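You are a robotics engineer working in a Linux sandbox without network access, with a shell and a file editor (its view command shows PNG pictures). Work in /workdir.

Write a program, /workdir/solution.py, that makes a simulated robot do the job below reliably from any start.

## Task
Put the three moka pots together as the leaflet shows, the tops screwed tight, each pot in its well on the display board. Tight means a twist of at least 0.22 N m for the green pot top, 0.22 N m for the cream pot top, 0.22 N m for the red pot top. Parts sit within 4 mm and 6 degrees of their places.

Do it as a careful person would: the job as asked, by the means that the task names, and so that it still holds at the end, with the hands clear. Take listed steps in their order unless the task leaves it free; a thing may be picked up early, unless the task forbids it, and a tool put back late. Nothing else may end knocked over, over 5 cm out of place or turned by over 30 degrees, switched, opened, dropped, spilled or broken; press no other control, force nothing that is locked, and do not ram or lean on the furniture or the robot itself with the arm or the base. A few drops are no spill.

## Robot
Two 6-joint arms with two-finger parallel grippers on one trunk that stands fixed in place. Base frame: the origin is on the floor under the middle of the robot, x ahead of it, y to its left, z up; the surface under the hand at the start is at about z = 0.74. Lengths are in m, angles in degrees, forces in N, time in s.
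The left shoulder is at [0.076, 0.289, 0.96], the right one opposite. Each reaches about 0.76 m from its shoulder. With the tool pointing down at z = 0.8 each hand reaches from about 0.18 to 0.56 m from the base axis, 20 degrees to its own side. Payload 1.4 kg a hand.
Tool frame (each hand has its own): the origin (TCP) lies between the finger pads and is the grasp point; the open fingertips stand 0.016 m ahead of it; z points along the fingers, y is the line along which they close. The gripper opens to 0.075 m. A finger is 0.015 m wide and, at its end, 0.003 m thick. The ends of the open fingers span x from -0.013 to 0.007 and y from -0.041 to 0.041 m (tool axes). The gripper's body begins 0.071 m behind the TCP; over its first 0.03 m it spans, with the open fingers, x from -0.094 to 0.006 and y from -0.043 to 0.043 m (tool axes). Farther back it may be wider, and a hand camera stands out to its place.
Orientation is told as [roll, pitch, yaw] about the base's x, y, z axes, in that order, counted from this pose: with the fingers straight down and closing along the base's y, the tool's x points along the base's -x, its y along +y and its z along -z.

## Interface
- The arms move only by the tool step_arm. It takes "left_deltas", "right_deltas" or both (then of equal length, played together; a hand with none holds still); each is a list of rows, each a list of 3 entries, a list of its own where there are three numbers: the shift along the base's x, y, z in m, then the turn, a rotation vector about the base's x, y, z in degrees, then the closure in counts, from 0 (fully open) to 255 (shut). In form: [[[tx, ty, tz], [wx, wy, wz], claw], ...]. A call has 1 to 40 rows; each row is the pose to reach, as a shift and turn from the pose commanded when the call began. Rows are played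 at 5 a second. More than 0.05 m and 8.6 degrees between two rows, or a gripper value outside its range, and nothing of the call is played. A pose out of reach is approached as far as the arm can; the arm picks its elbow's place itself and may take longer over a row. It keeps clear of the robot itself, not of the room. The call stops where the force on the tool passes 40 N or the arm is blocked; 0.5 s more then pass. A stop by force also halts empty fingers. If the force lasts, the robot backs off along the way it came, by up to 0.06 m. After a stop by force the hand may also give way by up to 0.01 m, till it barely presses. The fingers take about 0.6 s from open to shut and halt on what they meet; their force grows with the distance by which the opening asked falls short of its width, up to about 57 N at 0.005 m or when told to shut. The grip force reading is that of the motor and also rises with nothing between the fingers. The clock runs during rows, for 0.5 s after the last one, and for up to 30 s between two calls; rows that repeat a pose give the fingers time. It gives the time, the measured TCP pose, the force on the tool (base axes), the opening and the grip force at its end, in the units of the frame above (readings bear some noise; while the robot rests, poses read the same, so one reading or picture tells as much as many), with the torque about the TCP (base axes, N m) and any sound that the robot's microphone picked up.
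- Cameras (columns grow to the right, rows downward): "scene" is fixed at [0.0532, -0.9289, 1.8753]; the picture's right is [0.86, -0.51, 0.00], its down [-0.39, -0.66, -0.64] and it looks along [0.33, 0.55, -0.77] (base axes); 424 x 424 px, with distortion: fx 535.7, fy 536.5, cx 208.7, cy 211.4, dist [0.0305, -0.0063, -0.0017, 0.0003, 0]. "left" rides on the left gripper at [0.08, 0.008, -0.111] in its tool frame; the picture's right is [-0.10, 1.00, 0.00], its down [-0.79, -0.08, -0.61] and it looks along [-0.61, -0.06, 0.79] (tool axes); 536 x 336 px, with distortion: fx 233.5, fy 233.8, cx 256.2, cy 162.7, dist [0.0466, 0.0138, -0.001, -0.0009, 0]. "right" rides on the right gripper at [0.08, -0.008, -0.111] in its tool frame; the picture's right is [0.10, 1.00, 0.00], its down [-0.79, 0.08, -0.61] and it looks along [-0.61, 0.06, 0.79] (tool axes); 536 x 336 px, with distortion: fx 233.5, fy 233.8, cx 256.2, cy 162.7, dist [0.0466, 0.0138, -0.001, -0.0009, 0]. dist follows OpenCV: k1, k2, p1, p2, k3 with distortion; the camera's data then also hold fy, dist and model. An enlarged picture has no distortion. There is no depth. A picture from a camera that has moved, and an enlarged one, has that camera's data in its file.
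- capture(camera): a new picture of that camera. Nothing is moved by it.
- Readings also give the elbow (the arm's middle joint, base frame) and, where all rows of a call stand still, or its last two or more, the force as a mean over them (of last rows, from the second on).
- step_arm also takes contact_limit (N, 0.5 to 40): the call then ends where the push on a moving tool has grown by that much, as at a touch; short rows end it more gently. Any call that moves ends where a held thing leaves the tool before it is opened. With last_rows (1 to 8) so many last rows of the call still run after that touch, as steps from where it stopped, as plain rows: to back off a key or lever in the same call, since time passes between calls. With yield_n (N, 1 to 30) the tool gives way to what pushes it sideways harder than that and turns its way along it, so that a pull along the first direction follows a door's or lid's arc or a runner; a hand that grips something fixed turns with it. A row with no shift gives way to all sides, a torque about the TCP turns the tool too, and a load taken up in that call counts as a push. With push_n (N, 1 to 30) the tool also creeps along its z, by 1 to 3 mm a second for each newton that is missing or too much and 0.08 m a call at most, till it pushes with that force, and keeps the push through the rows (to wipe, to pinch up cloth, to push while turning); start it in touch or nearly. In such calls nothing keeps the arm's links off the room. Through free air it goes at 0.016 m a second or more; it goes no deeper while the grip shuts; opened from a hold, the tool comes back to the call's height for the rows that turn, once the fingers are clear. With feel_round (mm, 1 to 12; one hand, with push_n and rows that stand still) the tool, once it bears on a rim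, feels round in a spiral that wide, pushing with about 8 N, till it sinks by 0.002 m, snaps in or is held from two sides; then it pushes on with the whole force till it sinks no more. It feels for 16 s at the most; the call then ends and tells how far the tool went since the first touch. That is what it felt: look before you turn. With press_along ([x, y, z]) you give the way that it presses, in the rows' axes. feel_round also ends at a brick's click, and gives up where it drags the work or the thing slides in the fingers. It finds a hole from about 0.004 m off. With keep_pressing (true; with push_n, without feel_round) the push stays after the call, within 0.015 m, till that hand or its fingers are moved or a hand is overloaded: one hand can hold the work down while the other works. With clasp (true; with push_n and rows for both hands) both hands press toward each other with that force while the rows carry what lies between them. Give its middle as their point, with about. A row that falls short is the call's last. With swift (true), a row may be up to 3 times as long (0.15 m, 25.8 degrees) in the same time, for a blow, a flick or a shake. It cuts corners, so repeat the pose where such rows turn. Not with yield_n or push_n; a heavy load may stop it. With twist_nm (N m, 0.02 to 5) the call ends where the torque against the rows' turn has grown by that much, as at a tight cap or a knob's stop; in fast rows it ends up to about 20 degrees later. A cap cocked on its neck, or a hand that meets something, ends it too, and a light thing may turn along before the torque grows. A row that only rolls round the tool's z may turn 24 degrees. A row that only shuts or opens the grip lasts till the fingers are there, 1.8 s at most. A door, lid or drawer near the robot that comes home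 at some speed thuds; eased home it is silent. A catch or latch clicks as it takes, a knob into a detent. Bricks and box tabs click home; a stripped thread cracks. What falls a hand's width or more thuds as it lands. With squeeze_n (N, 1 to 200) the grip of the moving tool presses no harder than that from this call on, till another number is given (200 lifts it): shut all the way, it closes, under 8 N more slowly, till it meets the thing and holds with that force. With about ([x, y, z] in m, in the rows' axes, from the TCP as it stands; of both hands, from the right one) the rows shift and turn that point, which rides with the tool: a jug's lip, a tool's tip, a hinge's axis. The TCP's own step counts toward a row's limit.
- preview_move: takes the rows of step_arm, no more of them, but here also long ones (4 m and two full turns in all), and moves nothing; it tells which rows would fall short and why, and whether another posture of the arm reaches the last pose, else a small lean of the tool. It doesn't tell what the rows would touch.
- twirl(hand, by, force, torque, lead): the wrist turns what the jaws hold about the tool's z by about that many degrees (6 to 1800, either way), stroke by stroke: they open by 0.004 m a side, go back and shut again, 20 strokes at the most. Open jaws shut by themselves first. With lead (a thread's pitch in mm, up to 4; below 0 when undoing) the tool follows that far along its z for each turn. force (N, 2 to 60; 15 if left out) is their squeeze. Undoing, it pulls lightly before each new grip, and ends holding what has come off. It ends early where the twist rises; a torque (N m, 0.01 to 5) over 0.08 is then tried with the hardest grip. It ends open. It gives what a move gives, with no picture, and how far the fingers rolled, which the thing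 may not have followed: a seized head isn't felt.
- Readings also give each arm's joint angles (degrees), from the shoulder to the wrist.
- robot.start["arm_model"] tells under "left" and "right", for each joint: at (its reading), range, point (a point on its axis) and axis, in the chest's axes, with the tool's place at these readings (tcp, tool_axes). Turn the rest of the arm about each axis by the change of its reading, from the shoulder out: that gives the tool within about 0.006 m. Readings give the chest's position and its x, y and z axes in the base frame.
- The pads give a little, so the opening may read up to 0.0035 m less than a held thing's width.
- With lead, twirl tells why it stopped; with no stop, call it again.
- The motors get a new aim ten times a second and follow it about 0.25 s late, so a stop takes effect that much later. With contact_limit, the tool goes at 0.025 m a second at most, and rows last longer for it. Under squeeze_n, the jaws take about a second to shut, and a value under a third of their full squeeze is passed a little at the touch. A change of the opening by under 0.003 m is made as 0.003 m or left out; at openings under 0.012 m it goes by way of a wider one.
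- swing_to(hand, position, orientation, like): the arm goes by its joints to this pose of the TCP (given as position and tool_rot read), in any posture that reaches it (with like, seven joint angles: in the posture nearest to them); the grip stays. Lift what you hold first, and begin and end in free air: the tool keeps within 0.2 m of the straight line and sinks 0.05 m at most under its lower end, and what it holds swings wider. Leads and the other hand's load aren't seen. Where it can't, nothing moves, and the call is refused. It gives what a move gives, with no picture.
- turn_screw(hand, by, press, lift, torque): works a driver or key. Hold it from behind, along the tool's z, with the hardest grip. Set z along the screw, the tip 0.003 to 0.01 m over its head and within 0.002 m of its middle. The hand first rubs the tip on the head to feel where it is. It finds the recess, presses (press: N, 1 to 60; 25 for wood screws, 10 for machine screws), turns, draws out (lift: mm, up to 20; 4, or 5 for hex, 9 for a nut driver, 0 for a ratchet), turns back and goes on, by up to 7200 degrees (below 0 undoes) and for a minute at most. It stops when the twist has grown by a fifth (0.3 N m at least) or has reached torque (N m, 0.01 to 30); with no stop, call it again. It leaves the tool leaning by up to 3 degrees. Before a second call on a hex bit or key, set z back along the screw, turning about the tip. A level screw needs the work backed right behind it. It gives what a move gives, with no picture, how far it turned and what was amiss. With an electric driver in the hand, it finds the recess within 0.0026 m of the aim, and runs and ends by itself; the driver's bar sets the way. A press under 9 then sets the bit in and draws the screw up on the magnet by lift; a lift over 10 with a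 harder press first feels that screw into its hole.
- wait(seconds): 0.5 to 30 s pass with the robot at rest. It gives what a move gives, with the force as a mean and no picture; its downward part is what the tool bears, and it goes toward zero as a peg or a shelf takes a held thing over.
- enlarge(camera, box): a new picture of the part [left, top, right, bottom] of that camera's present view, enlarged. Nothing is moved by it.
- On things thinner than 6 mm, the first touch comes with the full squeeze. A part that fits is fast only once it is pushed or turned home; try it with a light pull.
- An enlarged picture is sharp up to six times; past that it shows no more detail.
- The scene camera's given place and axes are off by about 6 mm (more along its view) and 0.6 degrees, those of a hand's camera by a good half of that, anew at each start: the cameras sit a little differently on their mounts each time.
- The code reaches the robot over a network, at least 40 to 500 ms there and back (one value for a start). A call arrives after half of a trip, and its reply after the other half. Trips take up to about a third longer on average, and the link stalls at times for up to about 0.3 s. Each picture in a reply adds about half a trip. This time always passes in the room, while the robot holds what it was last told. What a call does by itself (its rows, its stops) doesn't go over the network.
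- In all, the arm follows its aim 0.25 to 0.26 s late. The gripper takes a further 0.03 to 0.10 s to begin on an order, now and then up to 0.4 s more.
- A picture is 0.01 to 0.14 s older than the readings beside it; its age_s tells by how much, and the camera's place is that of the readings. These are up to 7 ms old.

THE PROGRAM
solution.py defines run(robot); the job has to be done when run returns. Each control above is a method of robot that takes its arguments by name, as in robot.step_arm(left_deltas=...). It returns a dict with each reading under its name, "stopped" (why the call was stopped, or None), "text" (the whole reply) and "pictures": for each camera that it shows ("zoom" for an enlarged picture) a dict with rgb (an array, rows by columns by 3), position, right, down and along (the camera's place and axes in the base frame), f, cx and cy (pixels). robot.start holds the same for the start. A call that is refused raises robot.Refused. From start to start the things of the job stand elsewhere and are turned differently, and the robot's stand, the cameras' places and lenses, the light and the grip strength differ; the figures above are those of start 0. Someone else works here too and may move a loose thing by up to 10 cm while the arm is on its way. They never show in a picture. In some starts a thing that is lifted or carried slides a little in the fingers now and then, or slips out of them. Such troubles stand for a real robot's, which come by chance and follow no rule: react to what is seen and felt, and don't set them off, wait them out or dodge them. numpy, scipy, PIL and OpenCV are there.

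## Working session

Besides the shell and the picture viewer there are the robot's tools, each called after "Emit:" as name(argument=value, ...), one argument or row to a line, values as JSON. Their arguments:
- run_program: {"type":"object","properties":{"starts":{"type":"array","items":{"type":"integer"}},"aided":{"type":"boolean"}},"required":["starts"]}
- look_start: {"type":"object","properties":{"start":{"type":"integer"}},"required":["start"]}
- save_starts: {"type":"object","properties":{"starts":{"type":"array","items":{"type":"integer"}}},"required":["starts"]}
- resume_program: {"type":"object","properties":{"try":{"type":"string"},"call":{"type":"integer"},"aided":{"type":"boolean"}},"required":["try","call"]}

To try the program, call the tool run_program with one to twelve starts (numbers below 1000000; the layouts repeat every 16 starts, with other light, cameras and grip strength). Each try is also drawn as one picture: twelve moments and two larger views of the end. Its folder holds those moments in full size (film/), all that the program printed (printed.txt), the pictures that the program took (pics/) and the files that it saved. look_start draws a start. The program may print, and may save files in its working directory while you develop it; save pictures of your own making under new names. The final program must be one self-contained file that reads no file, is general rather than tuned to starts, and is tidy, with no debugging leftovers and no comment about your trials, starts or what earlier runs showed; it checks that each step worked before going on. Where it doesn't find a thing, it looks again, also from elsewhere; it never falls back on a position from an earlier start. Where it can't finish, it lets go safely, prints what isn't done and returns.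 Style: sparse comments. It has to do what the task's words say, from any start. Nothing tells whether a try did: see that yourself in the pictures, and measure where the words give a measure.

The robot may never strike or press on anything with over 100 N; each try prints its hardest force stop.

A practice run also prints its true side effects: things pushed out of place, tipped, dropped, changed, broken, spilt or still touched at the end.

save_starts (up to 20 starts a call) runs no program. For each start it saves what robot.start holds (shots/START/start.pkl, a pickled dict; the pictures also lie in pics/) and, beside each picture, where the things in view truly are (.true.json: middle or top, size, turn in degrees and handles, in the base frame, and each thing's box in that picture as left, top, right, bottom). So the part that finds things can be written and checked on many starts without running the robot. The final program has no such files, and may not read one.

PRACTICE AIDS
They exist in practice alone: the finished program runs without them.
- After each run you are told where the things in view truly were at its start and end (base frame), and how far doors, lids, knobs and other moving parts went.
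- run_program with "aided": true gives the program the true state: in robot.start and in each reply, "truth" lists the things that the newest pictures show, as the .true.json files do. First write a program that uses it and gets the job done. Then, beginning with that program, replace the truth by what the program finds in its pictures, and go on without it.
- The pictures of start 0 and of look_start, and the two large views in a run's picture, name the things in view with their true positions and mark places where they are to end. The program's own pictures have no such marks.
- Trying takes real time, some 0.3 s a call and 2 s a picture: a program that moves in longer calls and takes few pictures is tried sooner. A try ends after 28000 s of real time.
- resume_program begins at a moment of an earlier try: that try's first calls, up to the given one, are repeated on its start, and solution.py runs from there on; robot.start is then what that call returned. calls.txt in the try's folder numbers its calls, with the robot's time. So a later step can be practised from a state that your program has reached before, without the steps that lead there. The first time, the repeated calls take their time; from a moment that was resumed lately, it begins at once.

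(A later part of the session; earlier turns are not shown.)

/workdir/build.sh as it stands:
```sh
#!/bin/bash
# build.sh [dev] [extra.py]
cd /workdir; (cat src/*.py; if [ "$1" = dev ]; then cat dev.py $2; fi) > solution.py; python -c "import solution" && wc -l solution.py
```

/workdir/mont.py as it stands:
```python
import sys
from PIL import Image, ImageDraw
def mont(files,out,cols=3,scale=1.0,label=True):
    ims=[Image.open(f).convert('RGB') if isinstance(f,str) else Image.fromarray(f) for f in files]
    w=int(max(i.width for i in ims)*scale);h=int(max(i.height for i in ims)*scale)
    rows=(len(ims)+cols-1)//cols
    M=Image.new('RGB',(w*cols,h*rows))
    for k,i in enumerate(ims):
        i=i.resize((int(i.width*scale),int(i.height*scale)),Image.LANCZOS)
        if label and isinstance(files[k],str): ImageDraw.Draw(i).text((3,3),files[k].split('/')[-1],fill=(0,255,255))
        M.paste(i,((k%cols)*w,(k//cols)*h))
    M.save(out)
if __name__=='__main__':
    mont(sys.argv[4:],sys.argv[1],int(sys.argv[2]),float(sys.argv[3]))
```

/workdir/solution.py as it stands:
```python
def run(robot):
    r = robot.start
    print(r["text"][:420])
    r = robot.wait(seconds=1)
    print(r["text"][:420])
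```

Emit:
resume_program(
  try="051_start247",
  call=509,
  aided=true,
)

```text
start 247: the program ran to its end; ended at 843 s after 1 calls; force stops 0; side effects: mo small top is still touched; picture: runs/052_start247/film.png
truly, at the start (base frame, m): beech display board middle [0.275, -0.072, 0.749], turned -94.0 degrees; small boiler middle [0.43, 0.15, 0.766], turned -70.0 degrees; small coffee funnel middle [0.479, -0.171, 0.768], turned -99.0 degrees; small filter plate middle [0.431, -0.001, 0.762], turned -99.0 degrees; green pot lid middle [0.257, -0.494, 0.754], turned 106.0 degrees; medium boiler middle [0.344, 0.286, 0.77], turned 150.0 degrees; medium coffee funnel middle [0.536, 0.084, 0.766], turned 102.0 degrees; medium filter plate middle [0.418, -0.08, 0.762], turned -99.0 degrees; cream pot lid middle [0.301, 0.397, 0.754], turned 118.0 degrees; large boiler middle [0.473, 0.315, 0.774], turned 108.0 degrees; large coffee funnel middle [0.541, 0.167, 0.77], turned -164.0 degrees; large filter plate middle [0.406, -0.159, 0.762], turned -99.0 degrees; red pot lid middle [0.441, 0.436, 0.754], turned 72.0 degrees; green pot top middle [0.394, -0.516, 0.773], turned -111.0 degrees; cream pot top middle [0.308, -0.375, 0.777], turned -180.0 degrees; red pot top middle [0.465, -0.3, 0.781], turned -1.0 degrees
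truly, at the end (base frame, m): beech display board middle [0.275, -0.073, 0.749], turned -94.0 degrees; small boiler middle [0.289, 0.061, 0.778], turned -97.0 degrees; small coffee funnel middle [0.288, 0.061, 0.783], turned -62.0 degrees; small filter plate middle [0.288, 0.061, 0.806], turned 158.0 degrees; green pot lid middle [0.257, -0.494, 0.754], turned 106.0 degrees; medium boiler middle [0.279, -0.067, 0.782], turned 153.0 degrees; medium filter plate middle [0.279, -0.068, 0.814], turned -28.0 degrees; cream pot lid middle [0.301, 0.397, 0.754], turned 118.0 degrees; large boiler middle [0.27, -0.203, 0.786], turned -50.0 degrees; large coffee funnel middle [0.27, -0.203, 0.791], turned 56.0 degrees; large filter plate middle [0.269, -0.204, 0.822], turned 146.0 degrees; red pot lid middle [0.441, 0.436, 0.754], turned 72.0 degrees; cream pot top middle [0.278, -0.078, 0.839], turned -94.0 degrees; red pot top middle [0.269, -0.214, 0.851], turned -94.0 degrees; beech parts rack middle [0.449, -0.085, 0.75], turned -99.0 degrees; moka pot leaflet middle [0.686, -0.102, 0.873], turned -90.0 degrees
t: 841.3
left_position: [0.2783, 0.0574, 0.8605]
left_tool_rot: [-0.3, 2.7, 20.8]
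left_contact_force: [2.1, 2.8, 22.9]
left_torque: [0.42, -0.02, 0.09]
left_finger_gap: 0.038
left_gripper_force: 0.1
left_joint angles: [40.0, 22.3, 0.0, 106.3, 52.5, 87.5, 60.8]
left_elbow: [0.152, 0.2229, 1.204]
right_position: [0.1625, -0.4221, 0.9913]
right_tool_rot: [-0.1, -0.3, -50.0]
right_contact_force: [-0.1, 0.6, -1.0]
right_t
t: 843.0
left_position: [0.2786, 0.0576, 0.8604]
left_tool_rot: [-0.4, 2.3, 20.5]
left_contact_force: [3.8, 2.5, 22.9]
left_mean force: [3.53, 1.87, 22.24]
left_torque: [0.38, -0.05, 0.09]
left_finger_gap: 0.0383
left_gripper_force: 0.1
left_joint angles: [40.1, 22.1, 0.0, 106.4, 52.3, 87.8, 60.6]
left_elbow: [0.1509, 0.223, 1.205]
right_position: [0.1625, -0.4221, 0.9913]
right_tool_rot: [-0.1, -0.3, -50.0]
right_co
```

```bash
cd /workdir && ./build.sh && cmp solution.py tmp/final_candidate5.py && echo restored
```

```text
1928 solution.py
restored
```

Emit:
run_program(
  starts=[251,252,253,254,255],
)

```text
start 251: the program ran to its end; ended at 1033 s after 676 calls; force stops 0; side effects: none; picture: runs/053_start251/film.png
truly, at the start (base frame, m): beech display board middle [0.337, -0.049, 0.749], turned -85.0 degrees; small boiler middle [0.507, 0.229, 0.766], turned -8.0 degrees; small coffee funnel middle [0.559, -0.157, 0.768], turned -89.0 degrees; small filter plate middle [0.484, 0.003, 0.762], turned -89.0 degrees; green pot lid middle [0.482, -0.472, 0.754], turned 108.0 degrees; medium boiler middle [0.387, 0.238, 0.77], turned -82.0 degrees; medium coffee funnel middle [0.558, 0.003, 0.772], turned -89.0 degrees; medium filter plate middle [0.485, -0.077, 0.762], turned -89.0 degrees; cream pot lid middle [0.285, 0.294, 0.754], turned -115.0 degrees; large boiler middle [0.486, 0.127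, 0.774], turned -102.0 degrees; large coffee funnel middle [0.559, -0.077, 0.776], turned -89.0 degrees; large filter plate middle [0.485, -0.157, 0.762], turned -89.0 degrees; red pot lid middle [0.51, 0.394, 0.754], turned 125.0 degrees; green pot top middle [0.499, -0.261, 0.773], turned -15.0 degrees; cream pot top middle [0.307, -0.333, 0.777], turned 147.0 degrees; red pot top middle [0.555, -0.351, 0.781], turned 1.0 degrees
truly, at the end (base frame, m): beech display board middle [0.336, -0.05, 0.749], turned -85.0 degrees; small boiler middle [0.33, 0.086, 0.778], turned -118.0 degrees; green pot lid middle [0.33, 0.085, 0.869], turned -175.0 degrees; medium boiler middle [0.342, -0.045, 0.782], turned -4.0 degrees; cream pot lid middle [0.342, -0.046, 0.885], turned -123.0 degrees; large boiler middle [0.352, -0.18, 0.786], turned 138.0 degrees; red pot lid middle [0.353, -0.181, 0.901], turned 54.0 degrees; green pot top middle [0.33, 0.075, 0.827], turned -86.0 degrees; cream pot top middle [0.343, -0.056, 0.839], turned -83.0 degrees; red pot top middle [0.353, -0.191, 0.851], turned -85.0 degrees
all three pots are put together

start 252: the program ran to its end; ended at 1259 s after 688 calls; force stops 0; side effects: none; picture: runs/053_start252/film.png
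truly, at the start (base frame, m): beech display board middle [0.249, 0.039, 0.749], turned -88.0 degrees; small boiler middle [0.595, 0.347, 0.766], turned -159.0 degrees; small coffee funnel middle [0.505, 0.03, 0.762], turned 1.0 degrees; small filter plate middle [0.388, 0.115, 0.762], turned -80.0 degrees; green pot lid middle [0.328, -0.33, 0.754], turned 0.0 degrees; medium boiler middle [0.261, 0.323, 0.77], turned -170.0 degrees; medium coffee funnel middle [0.461, 0.128, 0.772], turned -80.0 degrees; medium filter plate middle [0.401, 0.036, 0.762], turned -80.0 degrees; cream pot lid middle [0.27, 0.434, 0.754], turned 111.0 degrees; large boiler middle [0.373, 0.311, 0.774], turned -78.0 degrees; large coffee funnel middle [0.484, 0.223, 0.77], turned 174.0 degrees; large filter plate middle [0.415, -0.043, 0.762], turned -80.0 degrees; red pot lid middle [0.47, 0.509, 0.754], turned 8.0 degrees; green pot top middle [0.484, -0.19, 0.773], turned 0.0 degrees; cream pot top middle [0.301, -0.217, 0.777], turned 7.0 degrees; red pot top middle [0.546, -0.322, 0.781], turned -59.0 degrees
truly, at the end (base frame, m): beech display board middle [0.246, 0.039, 0.749], turned -88.0 degrees; small boiler middle [0.248, 0.173, 0.778], turned 15.0 degrees; green pot lid middle [0.248, 0.172, 0.869], turned 82.0 degrees; medium boiler middle [0.252, 0.044, 0.782], turned -47.0 degrees; cream pot lid middle [0.252, 0.044, 0.885], turned 2.0 degrees; large boiler middle [0.257, -0.091, 0.786], turned -133.0 degrees; red pot lid middle [0.257, -0.092, 0.901], turned -74.0 degrees; green pot top middle [0.249, 0.162, 0.827], turned -87.0 degrees; cream pot top middle [0.252, 0.033, 0.839], turned -90.0 degrees; red pot top middle [0.257, -0.102, 0.851], turned -87.0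 degrees
all three pots are put together

start 253: the program ran to its end; ended at 1043 s after 691 calls; force stops 0; side effects: none; picture: runs/053_start253/film.png
truly, at the start (base frame, m): beech display board middle [0.304, -0.13, 0.749], turned -92.0 degrees; small boiler middle [0.555, 0.16, 0.766], turned 80.0 degrees; small coffee funnel middle [0.516, -0.172, 0.768], turned -95.0 degrees; small filter plate middle [0.455, -0.007, 0.762], turned -95.0 degrees; green pot lid middle [0.309, -0.518, 0.754], turned -84.0 degrees; medium boiler middle [0.302, 0.351, 0.77], turned 175.0 degrees; medium coffee funnel middle [0.568, -0.015, 0.766], turned 95.0 degrees; medium filter plate middle [0.448, -0.087, 0.762], turned -95.0 degrees; cream pot lid middle [0.3, 0.158, 0.754], turned 82.0 degrees; large boiler middle [0.43, 0.16, 0.774], turned 80.0 degrees; large coffee funnel middle [0.522, -0.093, 0.776], turned -95.0 degrees; large filter plate middle [0.442, -0.167, 0.762], turned -95.0 degrees; red pot lid middle [0.46, 0.355, 0.754], turned 143.0 degrees; green pot top middle [0.509, -0.321, 0.773], turned 10.0 degrees; cream pot top middle [0.291, -0.391, 0.777], turned 7.0 degrees; red pot top middle [0.558, -0.452, 0.781], turned -26.0 degrees
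truly, at the end (base frame, m): beech display board middle [0.303, -0.131, 0.749], turned -92.0 degrees; small boiler middle [0.313, 0.004, 0.778], turned -70.0 degrees; green pot lid middle [0.312, 0.003, 0.869], turned 7.0 degrees; medium boiler middle [0.308, -0.126, 0.782], turned 79.0 degrees; large boiler middle [0.302, -0.262, 0.786], turned -25.0 degrees; red pot lid middle [0.303, -0.262, 0.901], turned 70.0 degrees; green pot top middle [0.312, -0.007, 0.827], turned -94.0 degrees; cream pot top middle [0.307, -0.137, 0.839], turned -93.0 degrees; red pot top middle [0.302, -0.273, 0.851], turned -90.0 degrees
medium boiler: the medium boiler is not where it was
red lid: stopped in row 3 (left hand): the held thing left the tool; the commanded pose is now the measured one
all three pots are put together

start 254: the program ran to its end; ended at 1174 s after 648 calls; force stops 0; side effects: none; picture: runs/053_start254/film.png
truly, at the start (base frame, m): beech display board middle [0.334, 0.031, 0.749], turned -87.0 degrees; small boiler middle [0.613, 0.284, 0.766], turned 103.0 degrees; small coffee funnel middle [0.516, -0.372, 0.762], turned 166.0 degrees; small filter plate middle [0.461, 0.11, 0.762], turned -90.0 degrees; green pot lid middle [0.27, -0.387, 0.754], turned -79.0 degrees; medium boiler middle [0.474, 0.48, 0.77], turned -16.0 degrees; medium coffee funnel middle [0.564, 0.13, 0.766], turned -150.0 degrees; medium filter plate middle [0.461, 0.03, 0.762], turned -90.0 degrees; cream pot lid middle [0.255, 0.339, 0.754], turned 97.0 degrees; large boiler middle [0.364, 0.325, 0.774], turned 76.0 degrees; large coffee funnel middle [0.505, 0.256, 0.77], turned -176.0 degrees; large filter plate middle [0.461, -0.05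, 0.762], turned -90.0 degrees; red pot lid middle [0.309, 0.546, 0.754], turned -135.0 degrees; green pot top middle [0.526, -0.245, 0.773], turned 72.0 degrees; cream pot top middle [0.253, -0.255, 0.777], turned -93.0 degrees; red pot top middle [0.386, -0.242, 0.781], turned 7.0 degrees
truly, at the end (base frame, m): beech display board middle [0.334, 0.032, 0.749], turned -87.0 degrees; small boiler middle [0.331, 0.167, 0.778], turned -105.0 degrees; green pot lid middle [0.33, 0.167, 0.869], turned 44.0 degrees; medium boiler middle [0.34, 0.038, 0.782], turned 16.0 degrees; cream pot lid middle [0.34, 0.038, 0.885], turned 3.0 degrees; large boiler middle [0.346, -0.099, 0.786], turned 176.0 degrees; red pot lid middle [0.347, -0.099, 0.901], turned 128.0 degrees; green pot top middle [0.332, 0.157, 0.827], turned -85.0 degrees; cream pot top middle [0.34, 0.027, 0.839], turned -89.0 degrees; red pot top middle [0.347, -0.109, 0.851], turned -86.0 degrees
all three pots are put together

start 255: the program ran to its end; ended at 1037 s after 659 calls; force stops 0; side effects: none; picture: runs/053_start255/film.png
truly, at the start (base frame, m): beech display board middle [0.346, 0.034, 0.749], turned -88.0 degrees; small boiler middle [0.552, 0.227, 0.766], turned -169.0 degrees; small coffee funnel middle [0.55, -0.044, 0.768], turned -95.0 degrees; small filter plate middle [0.49, 0.121, 0.762], turned -95.0 degrees; green pot lid middle [0.456, -0.385, 0.754], turned -158.0 degrees; medium boiler middle [0.339, 0.324, 0.77], turned -23.0 degrees; medium coffee funnel middle [0.564, 0.115, 0.772], turned -95.0 degrees; medium filter plate middle [0.484, 0.042, 0.762], turned -95.0 degrees; cream pot lid middle [0.313, 0.488, 0.754], turned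 21.0 degrees; large boiler middle [0.451, 0.312, 0.774], turned 7.0 degrees; large coffee funnel middle [0.557, 0.035, 0.776], turned -95.0 degrees; large filter plate middle [0.477, -0.038, 0.762], turned -95.0 degrees; red pot lid middle [0.62, 0.44, 0.754], turned 138.0 degrees; green pot top middle [0.397, -0.231, 0.773], turned -179.0 degrees; cream pot top middle [0.288, -0.323, 0.777], turned -177.0 degrees; red pot top middle [0.577, -0.287, 0.781], turned 177.0 degrees
truly, at the end (base frame, m): beech display board middle [0.345, 0.034, 0.749], turned -89.0 degrees; small boiler middle [0.348, 0.17, 0.778], turned 140.0 degrees; green pot lid middle [0.349, 0.171, 0.869], turned -88.0 degrees; medium boiler middle [0.348, 0.039, 0.782], turned -111.0 degrees; cream pot lid middle [0.348, 0.039, 0.885], turned -56.0 degrees; large boiler middle [0.352, -0.095, 0.786], turned 46.0 degrees; red pot lid middle [0.353, -0.096, 0.901], turned 71.0 degrees; green pot top middle [0.348, 0.159, 0.827], turned -88.0 degrees; cream pot top middle [0.349, 0.029, 0.839], turned -88.0 degrees; red pot top middle [0.352, -0.105, 0.851], turned -88.0 degrees
medium boiler: the medium boiler is not where it was
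all three pots are put together
```

```bash
cd /workdir && python - <<'E'
import glob,os
from mont import mont
def pics(d): return sorted(glob.glob(d+'/pics/*.png'),key=lambda f:int(os.path.basename(f).split('_')[0]))
p=pics('runs/053_start253')
mont([p[-13],p[-7],p[-4],p[-1]],'tmp/s253.png',2,0.8)
fs=[]
for d in sorted(glob.glob('runs/05[013]_*')):
    L=[l.split() for l in open(d+'/calls.txt')]
    dur={int(b[0]):(float(b[1])-float(a[1]),b[3]) for a,b in zip(L,L[1:])}
    n=next(n for n in dur if n>200 and dur[n][0]>4.8 and dur[n-3][1]=='enlarge' and dur[n-6][1]=='capture' and dur[n-1][0]<2.5)
    q=[f for f in pics(d) if int(os.path.basename(f).split('_')[0])>n]
    print(d,n,os.path.basename(q[0]));fs.append(q[0])
mont(fs,'tmp/plates.png',4,0.75)
E
```

```text
runs/050_start240 282 286_right.png
runs/050_start241 285 288_zoom.png
runs/050_start242 250 252_left.png
runs/050_start243 288 291_right.png
runs/050_start244 283 286_zoom.png
runs/050_start245 251 255_right.png
runs/051_start246 256 257_right.png
runs/051_start247 257 258_left.png
runs/051_start248 251 253_left.png
runs/051_start249 250 253_zoom.png
runs/051_start250 300 304_right.png
runs/053_start251 270 273_left.png
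runs/053_start252 253 257_left.png
runs/053_start253 273 275_right.png
runs/053_start254 258 261_left.png
runs/053_start255 266 267_left.png
```

View /workdir/tmp/s253.png

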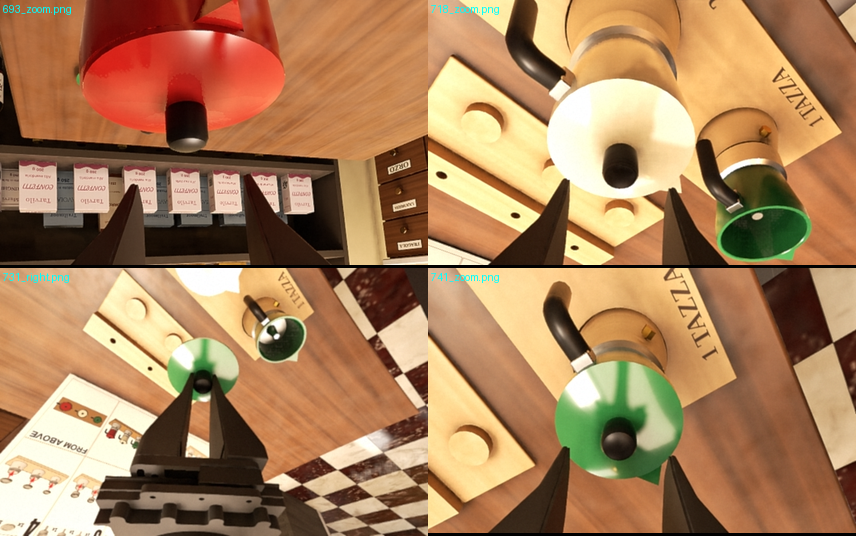

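View /workdir/tmp/plates.png

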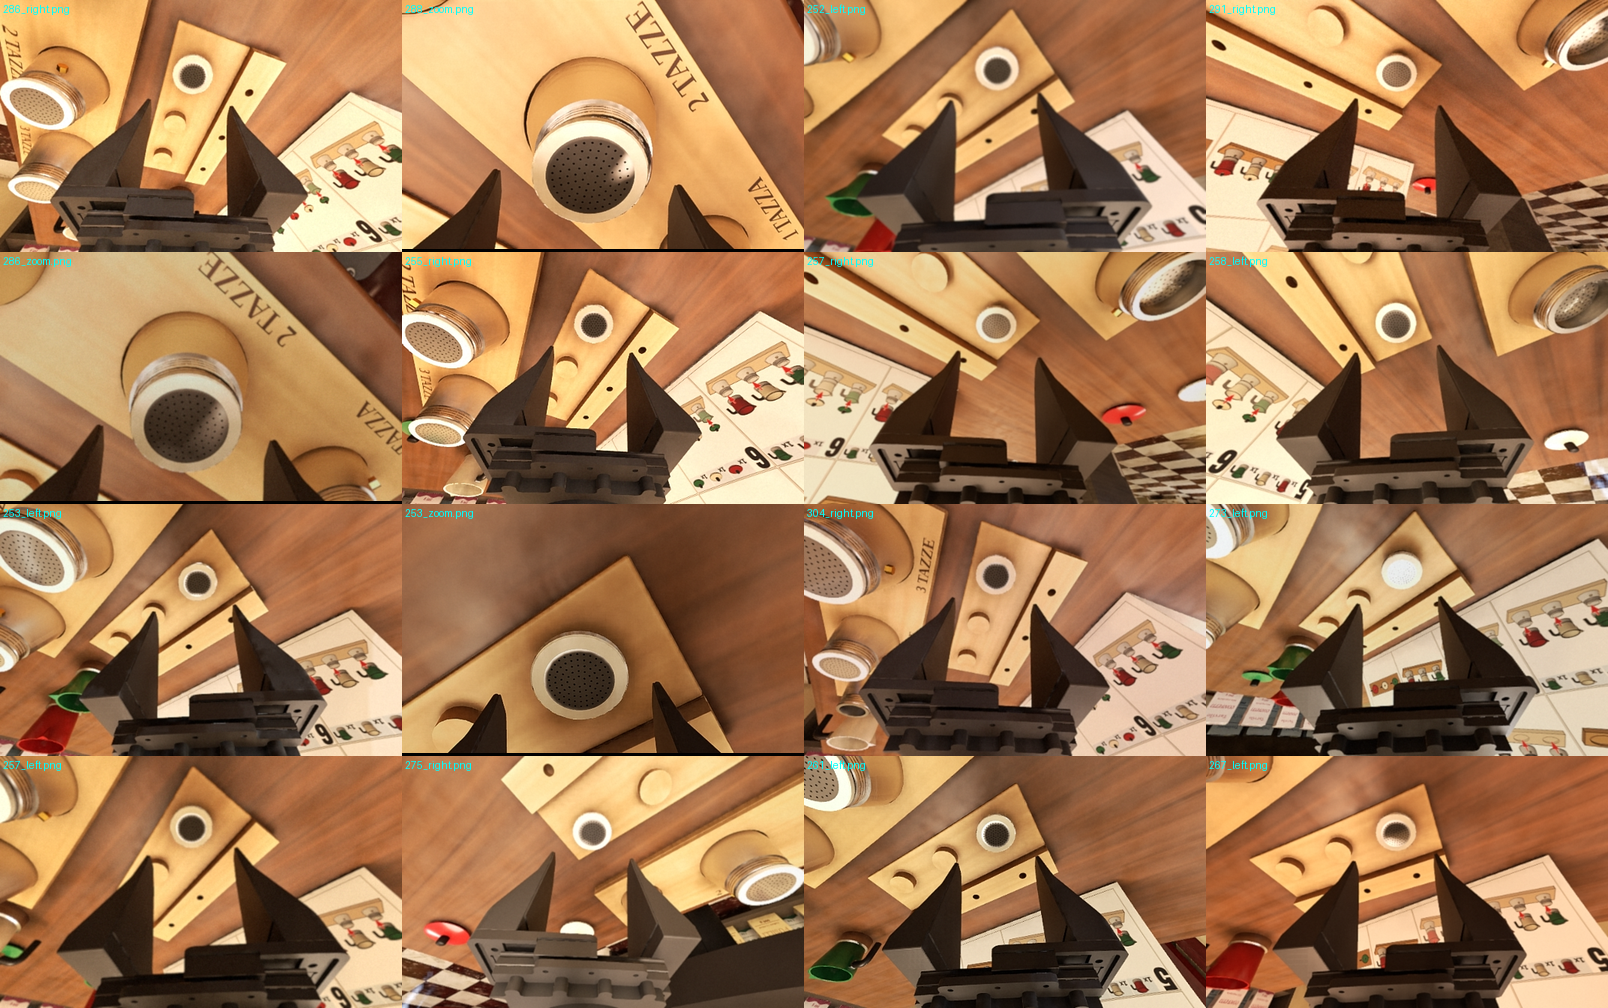

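```bash
cd /workdir && python - <<'E'
import glob,os
from mont import mont
num=lambda f:int(os.path.basename(f).split('_')[0])
first=[286,292,252,291,287,255,257,258,253,247,304,273,257,275,261,267]
fs=[]
for d,n in zip(sorted(glob.glob('runs/05[013]_*')),first):
    p=sorted(glob.glob(d+'/pics/*.png'),key=num)
    i=next(k for k,f in enumerate(p) if num(f)>=n and 'zoom' not in f)
    fs+=[p[i-8],p[i-1],p[i+6]]
mont(fs,'tmp/plates2.png',6,0.45)
E
cmp solution.py tmp/final_candidate5.py && echo unchanged
```

```text
unchanged
```

View /workdir/tmp/plates2.png

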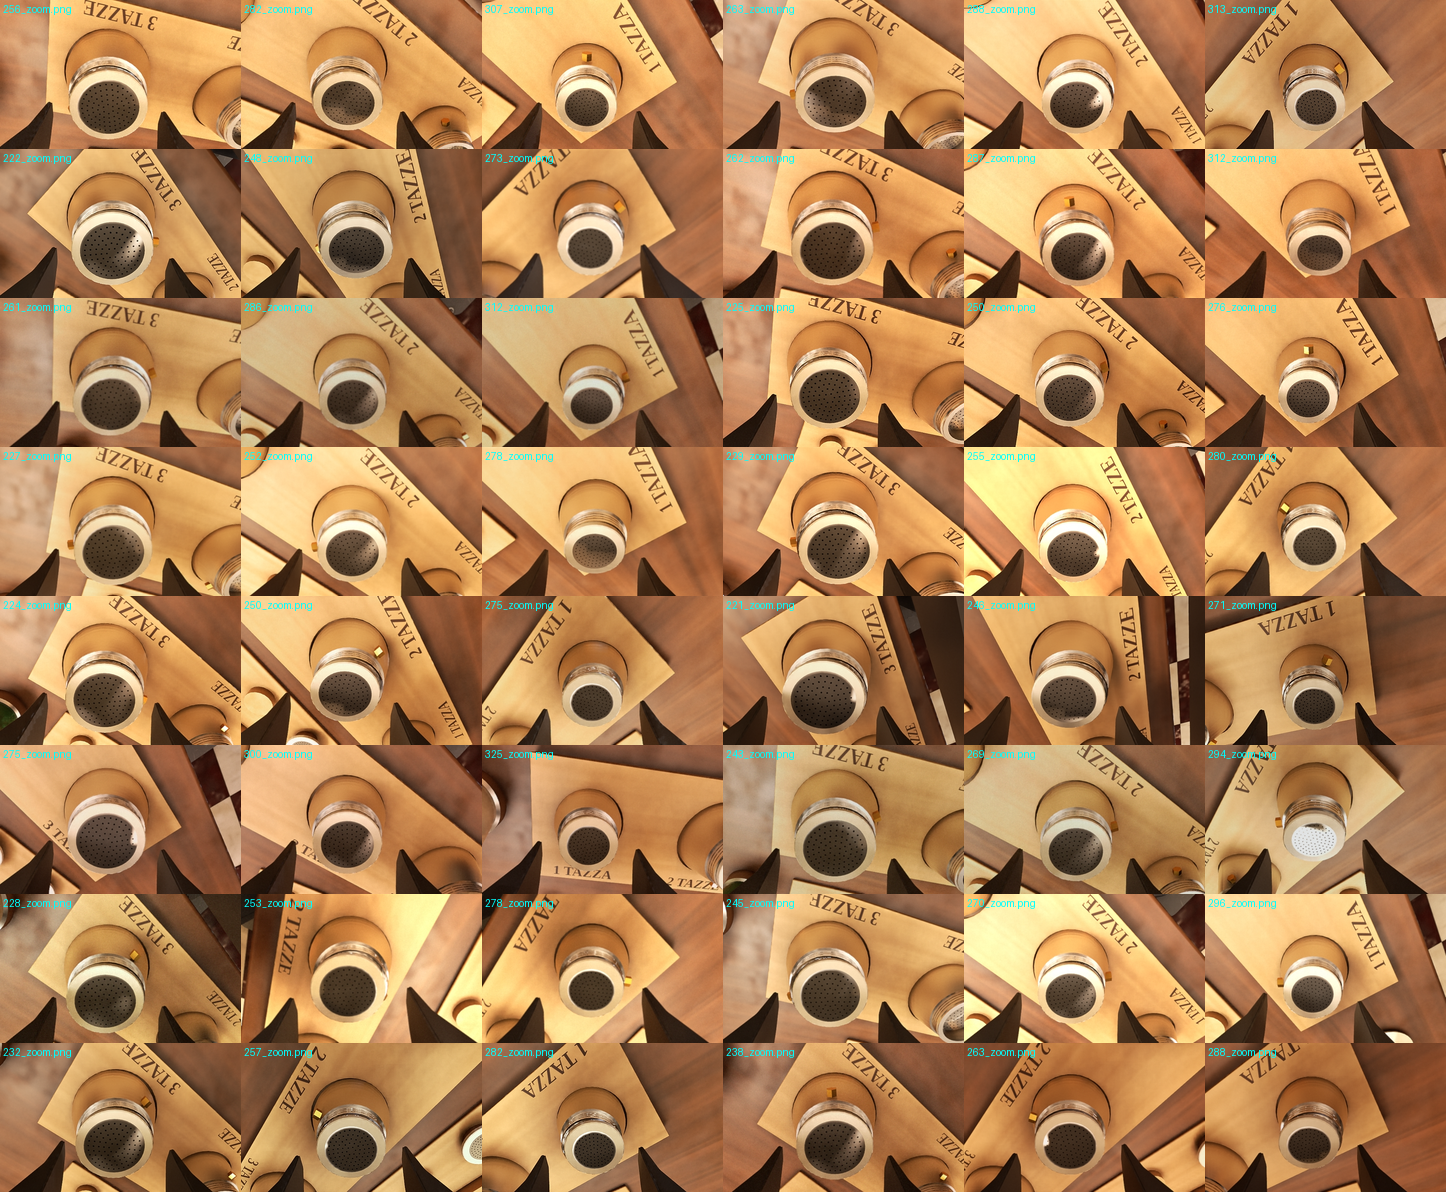

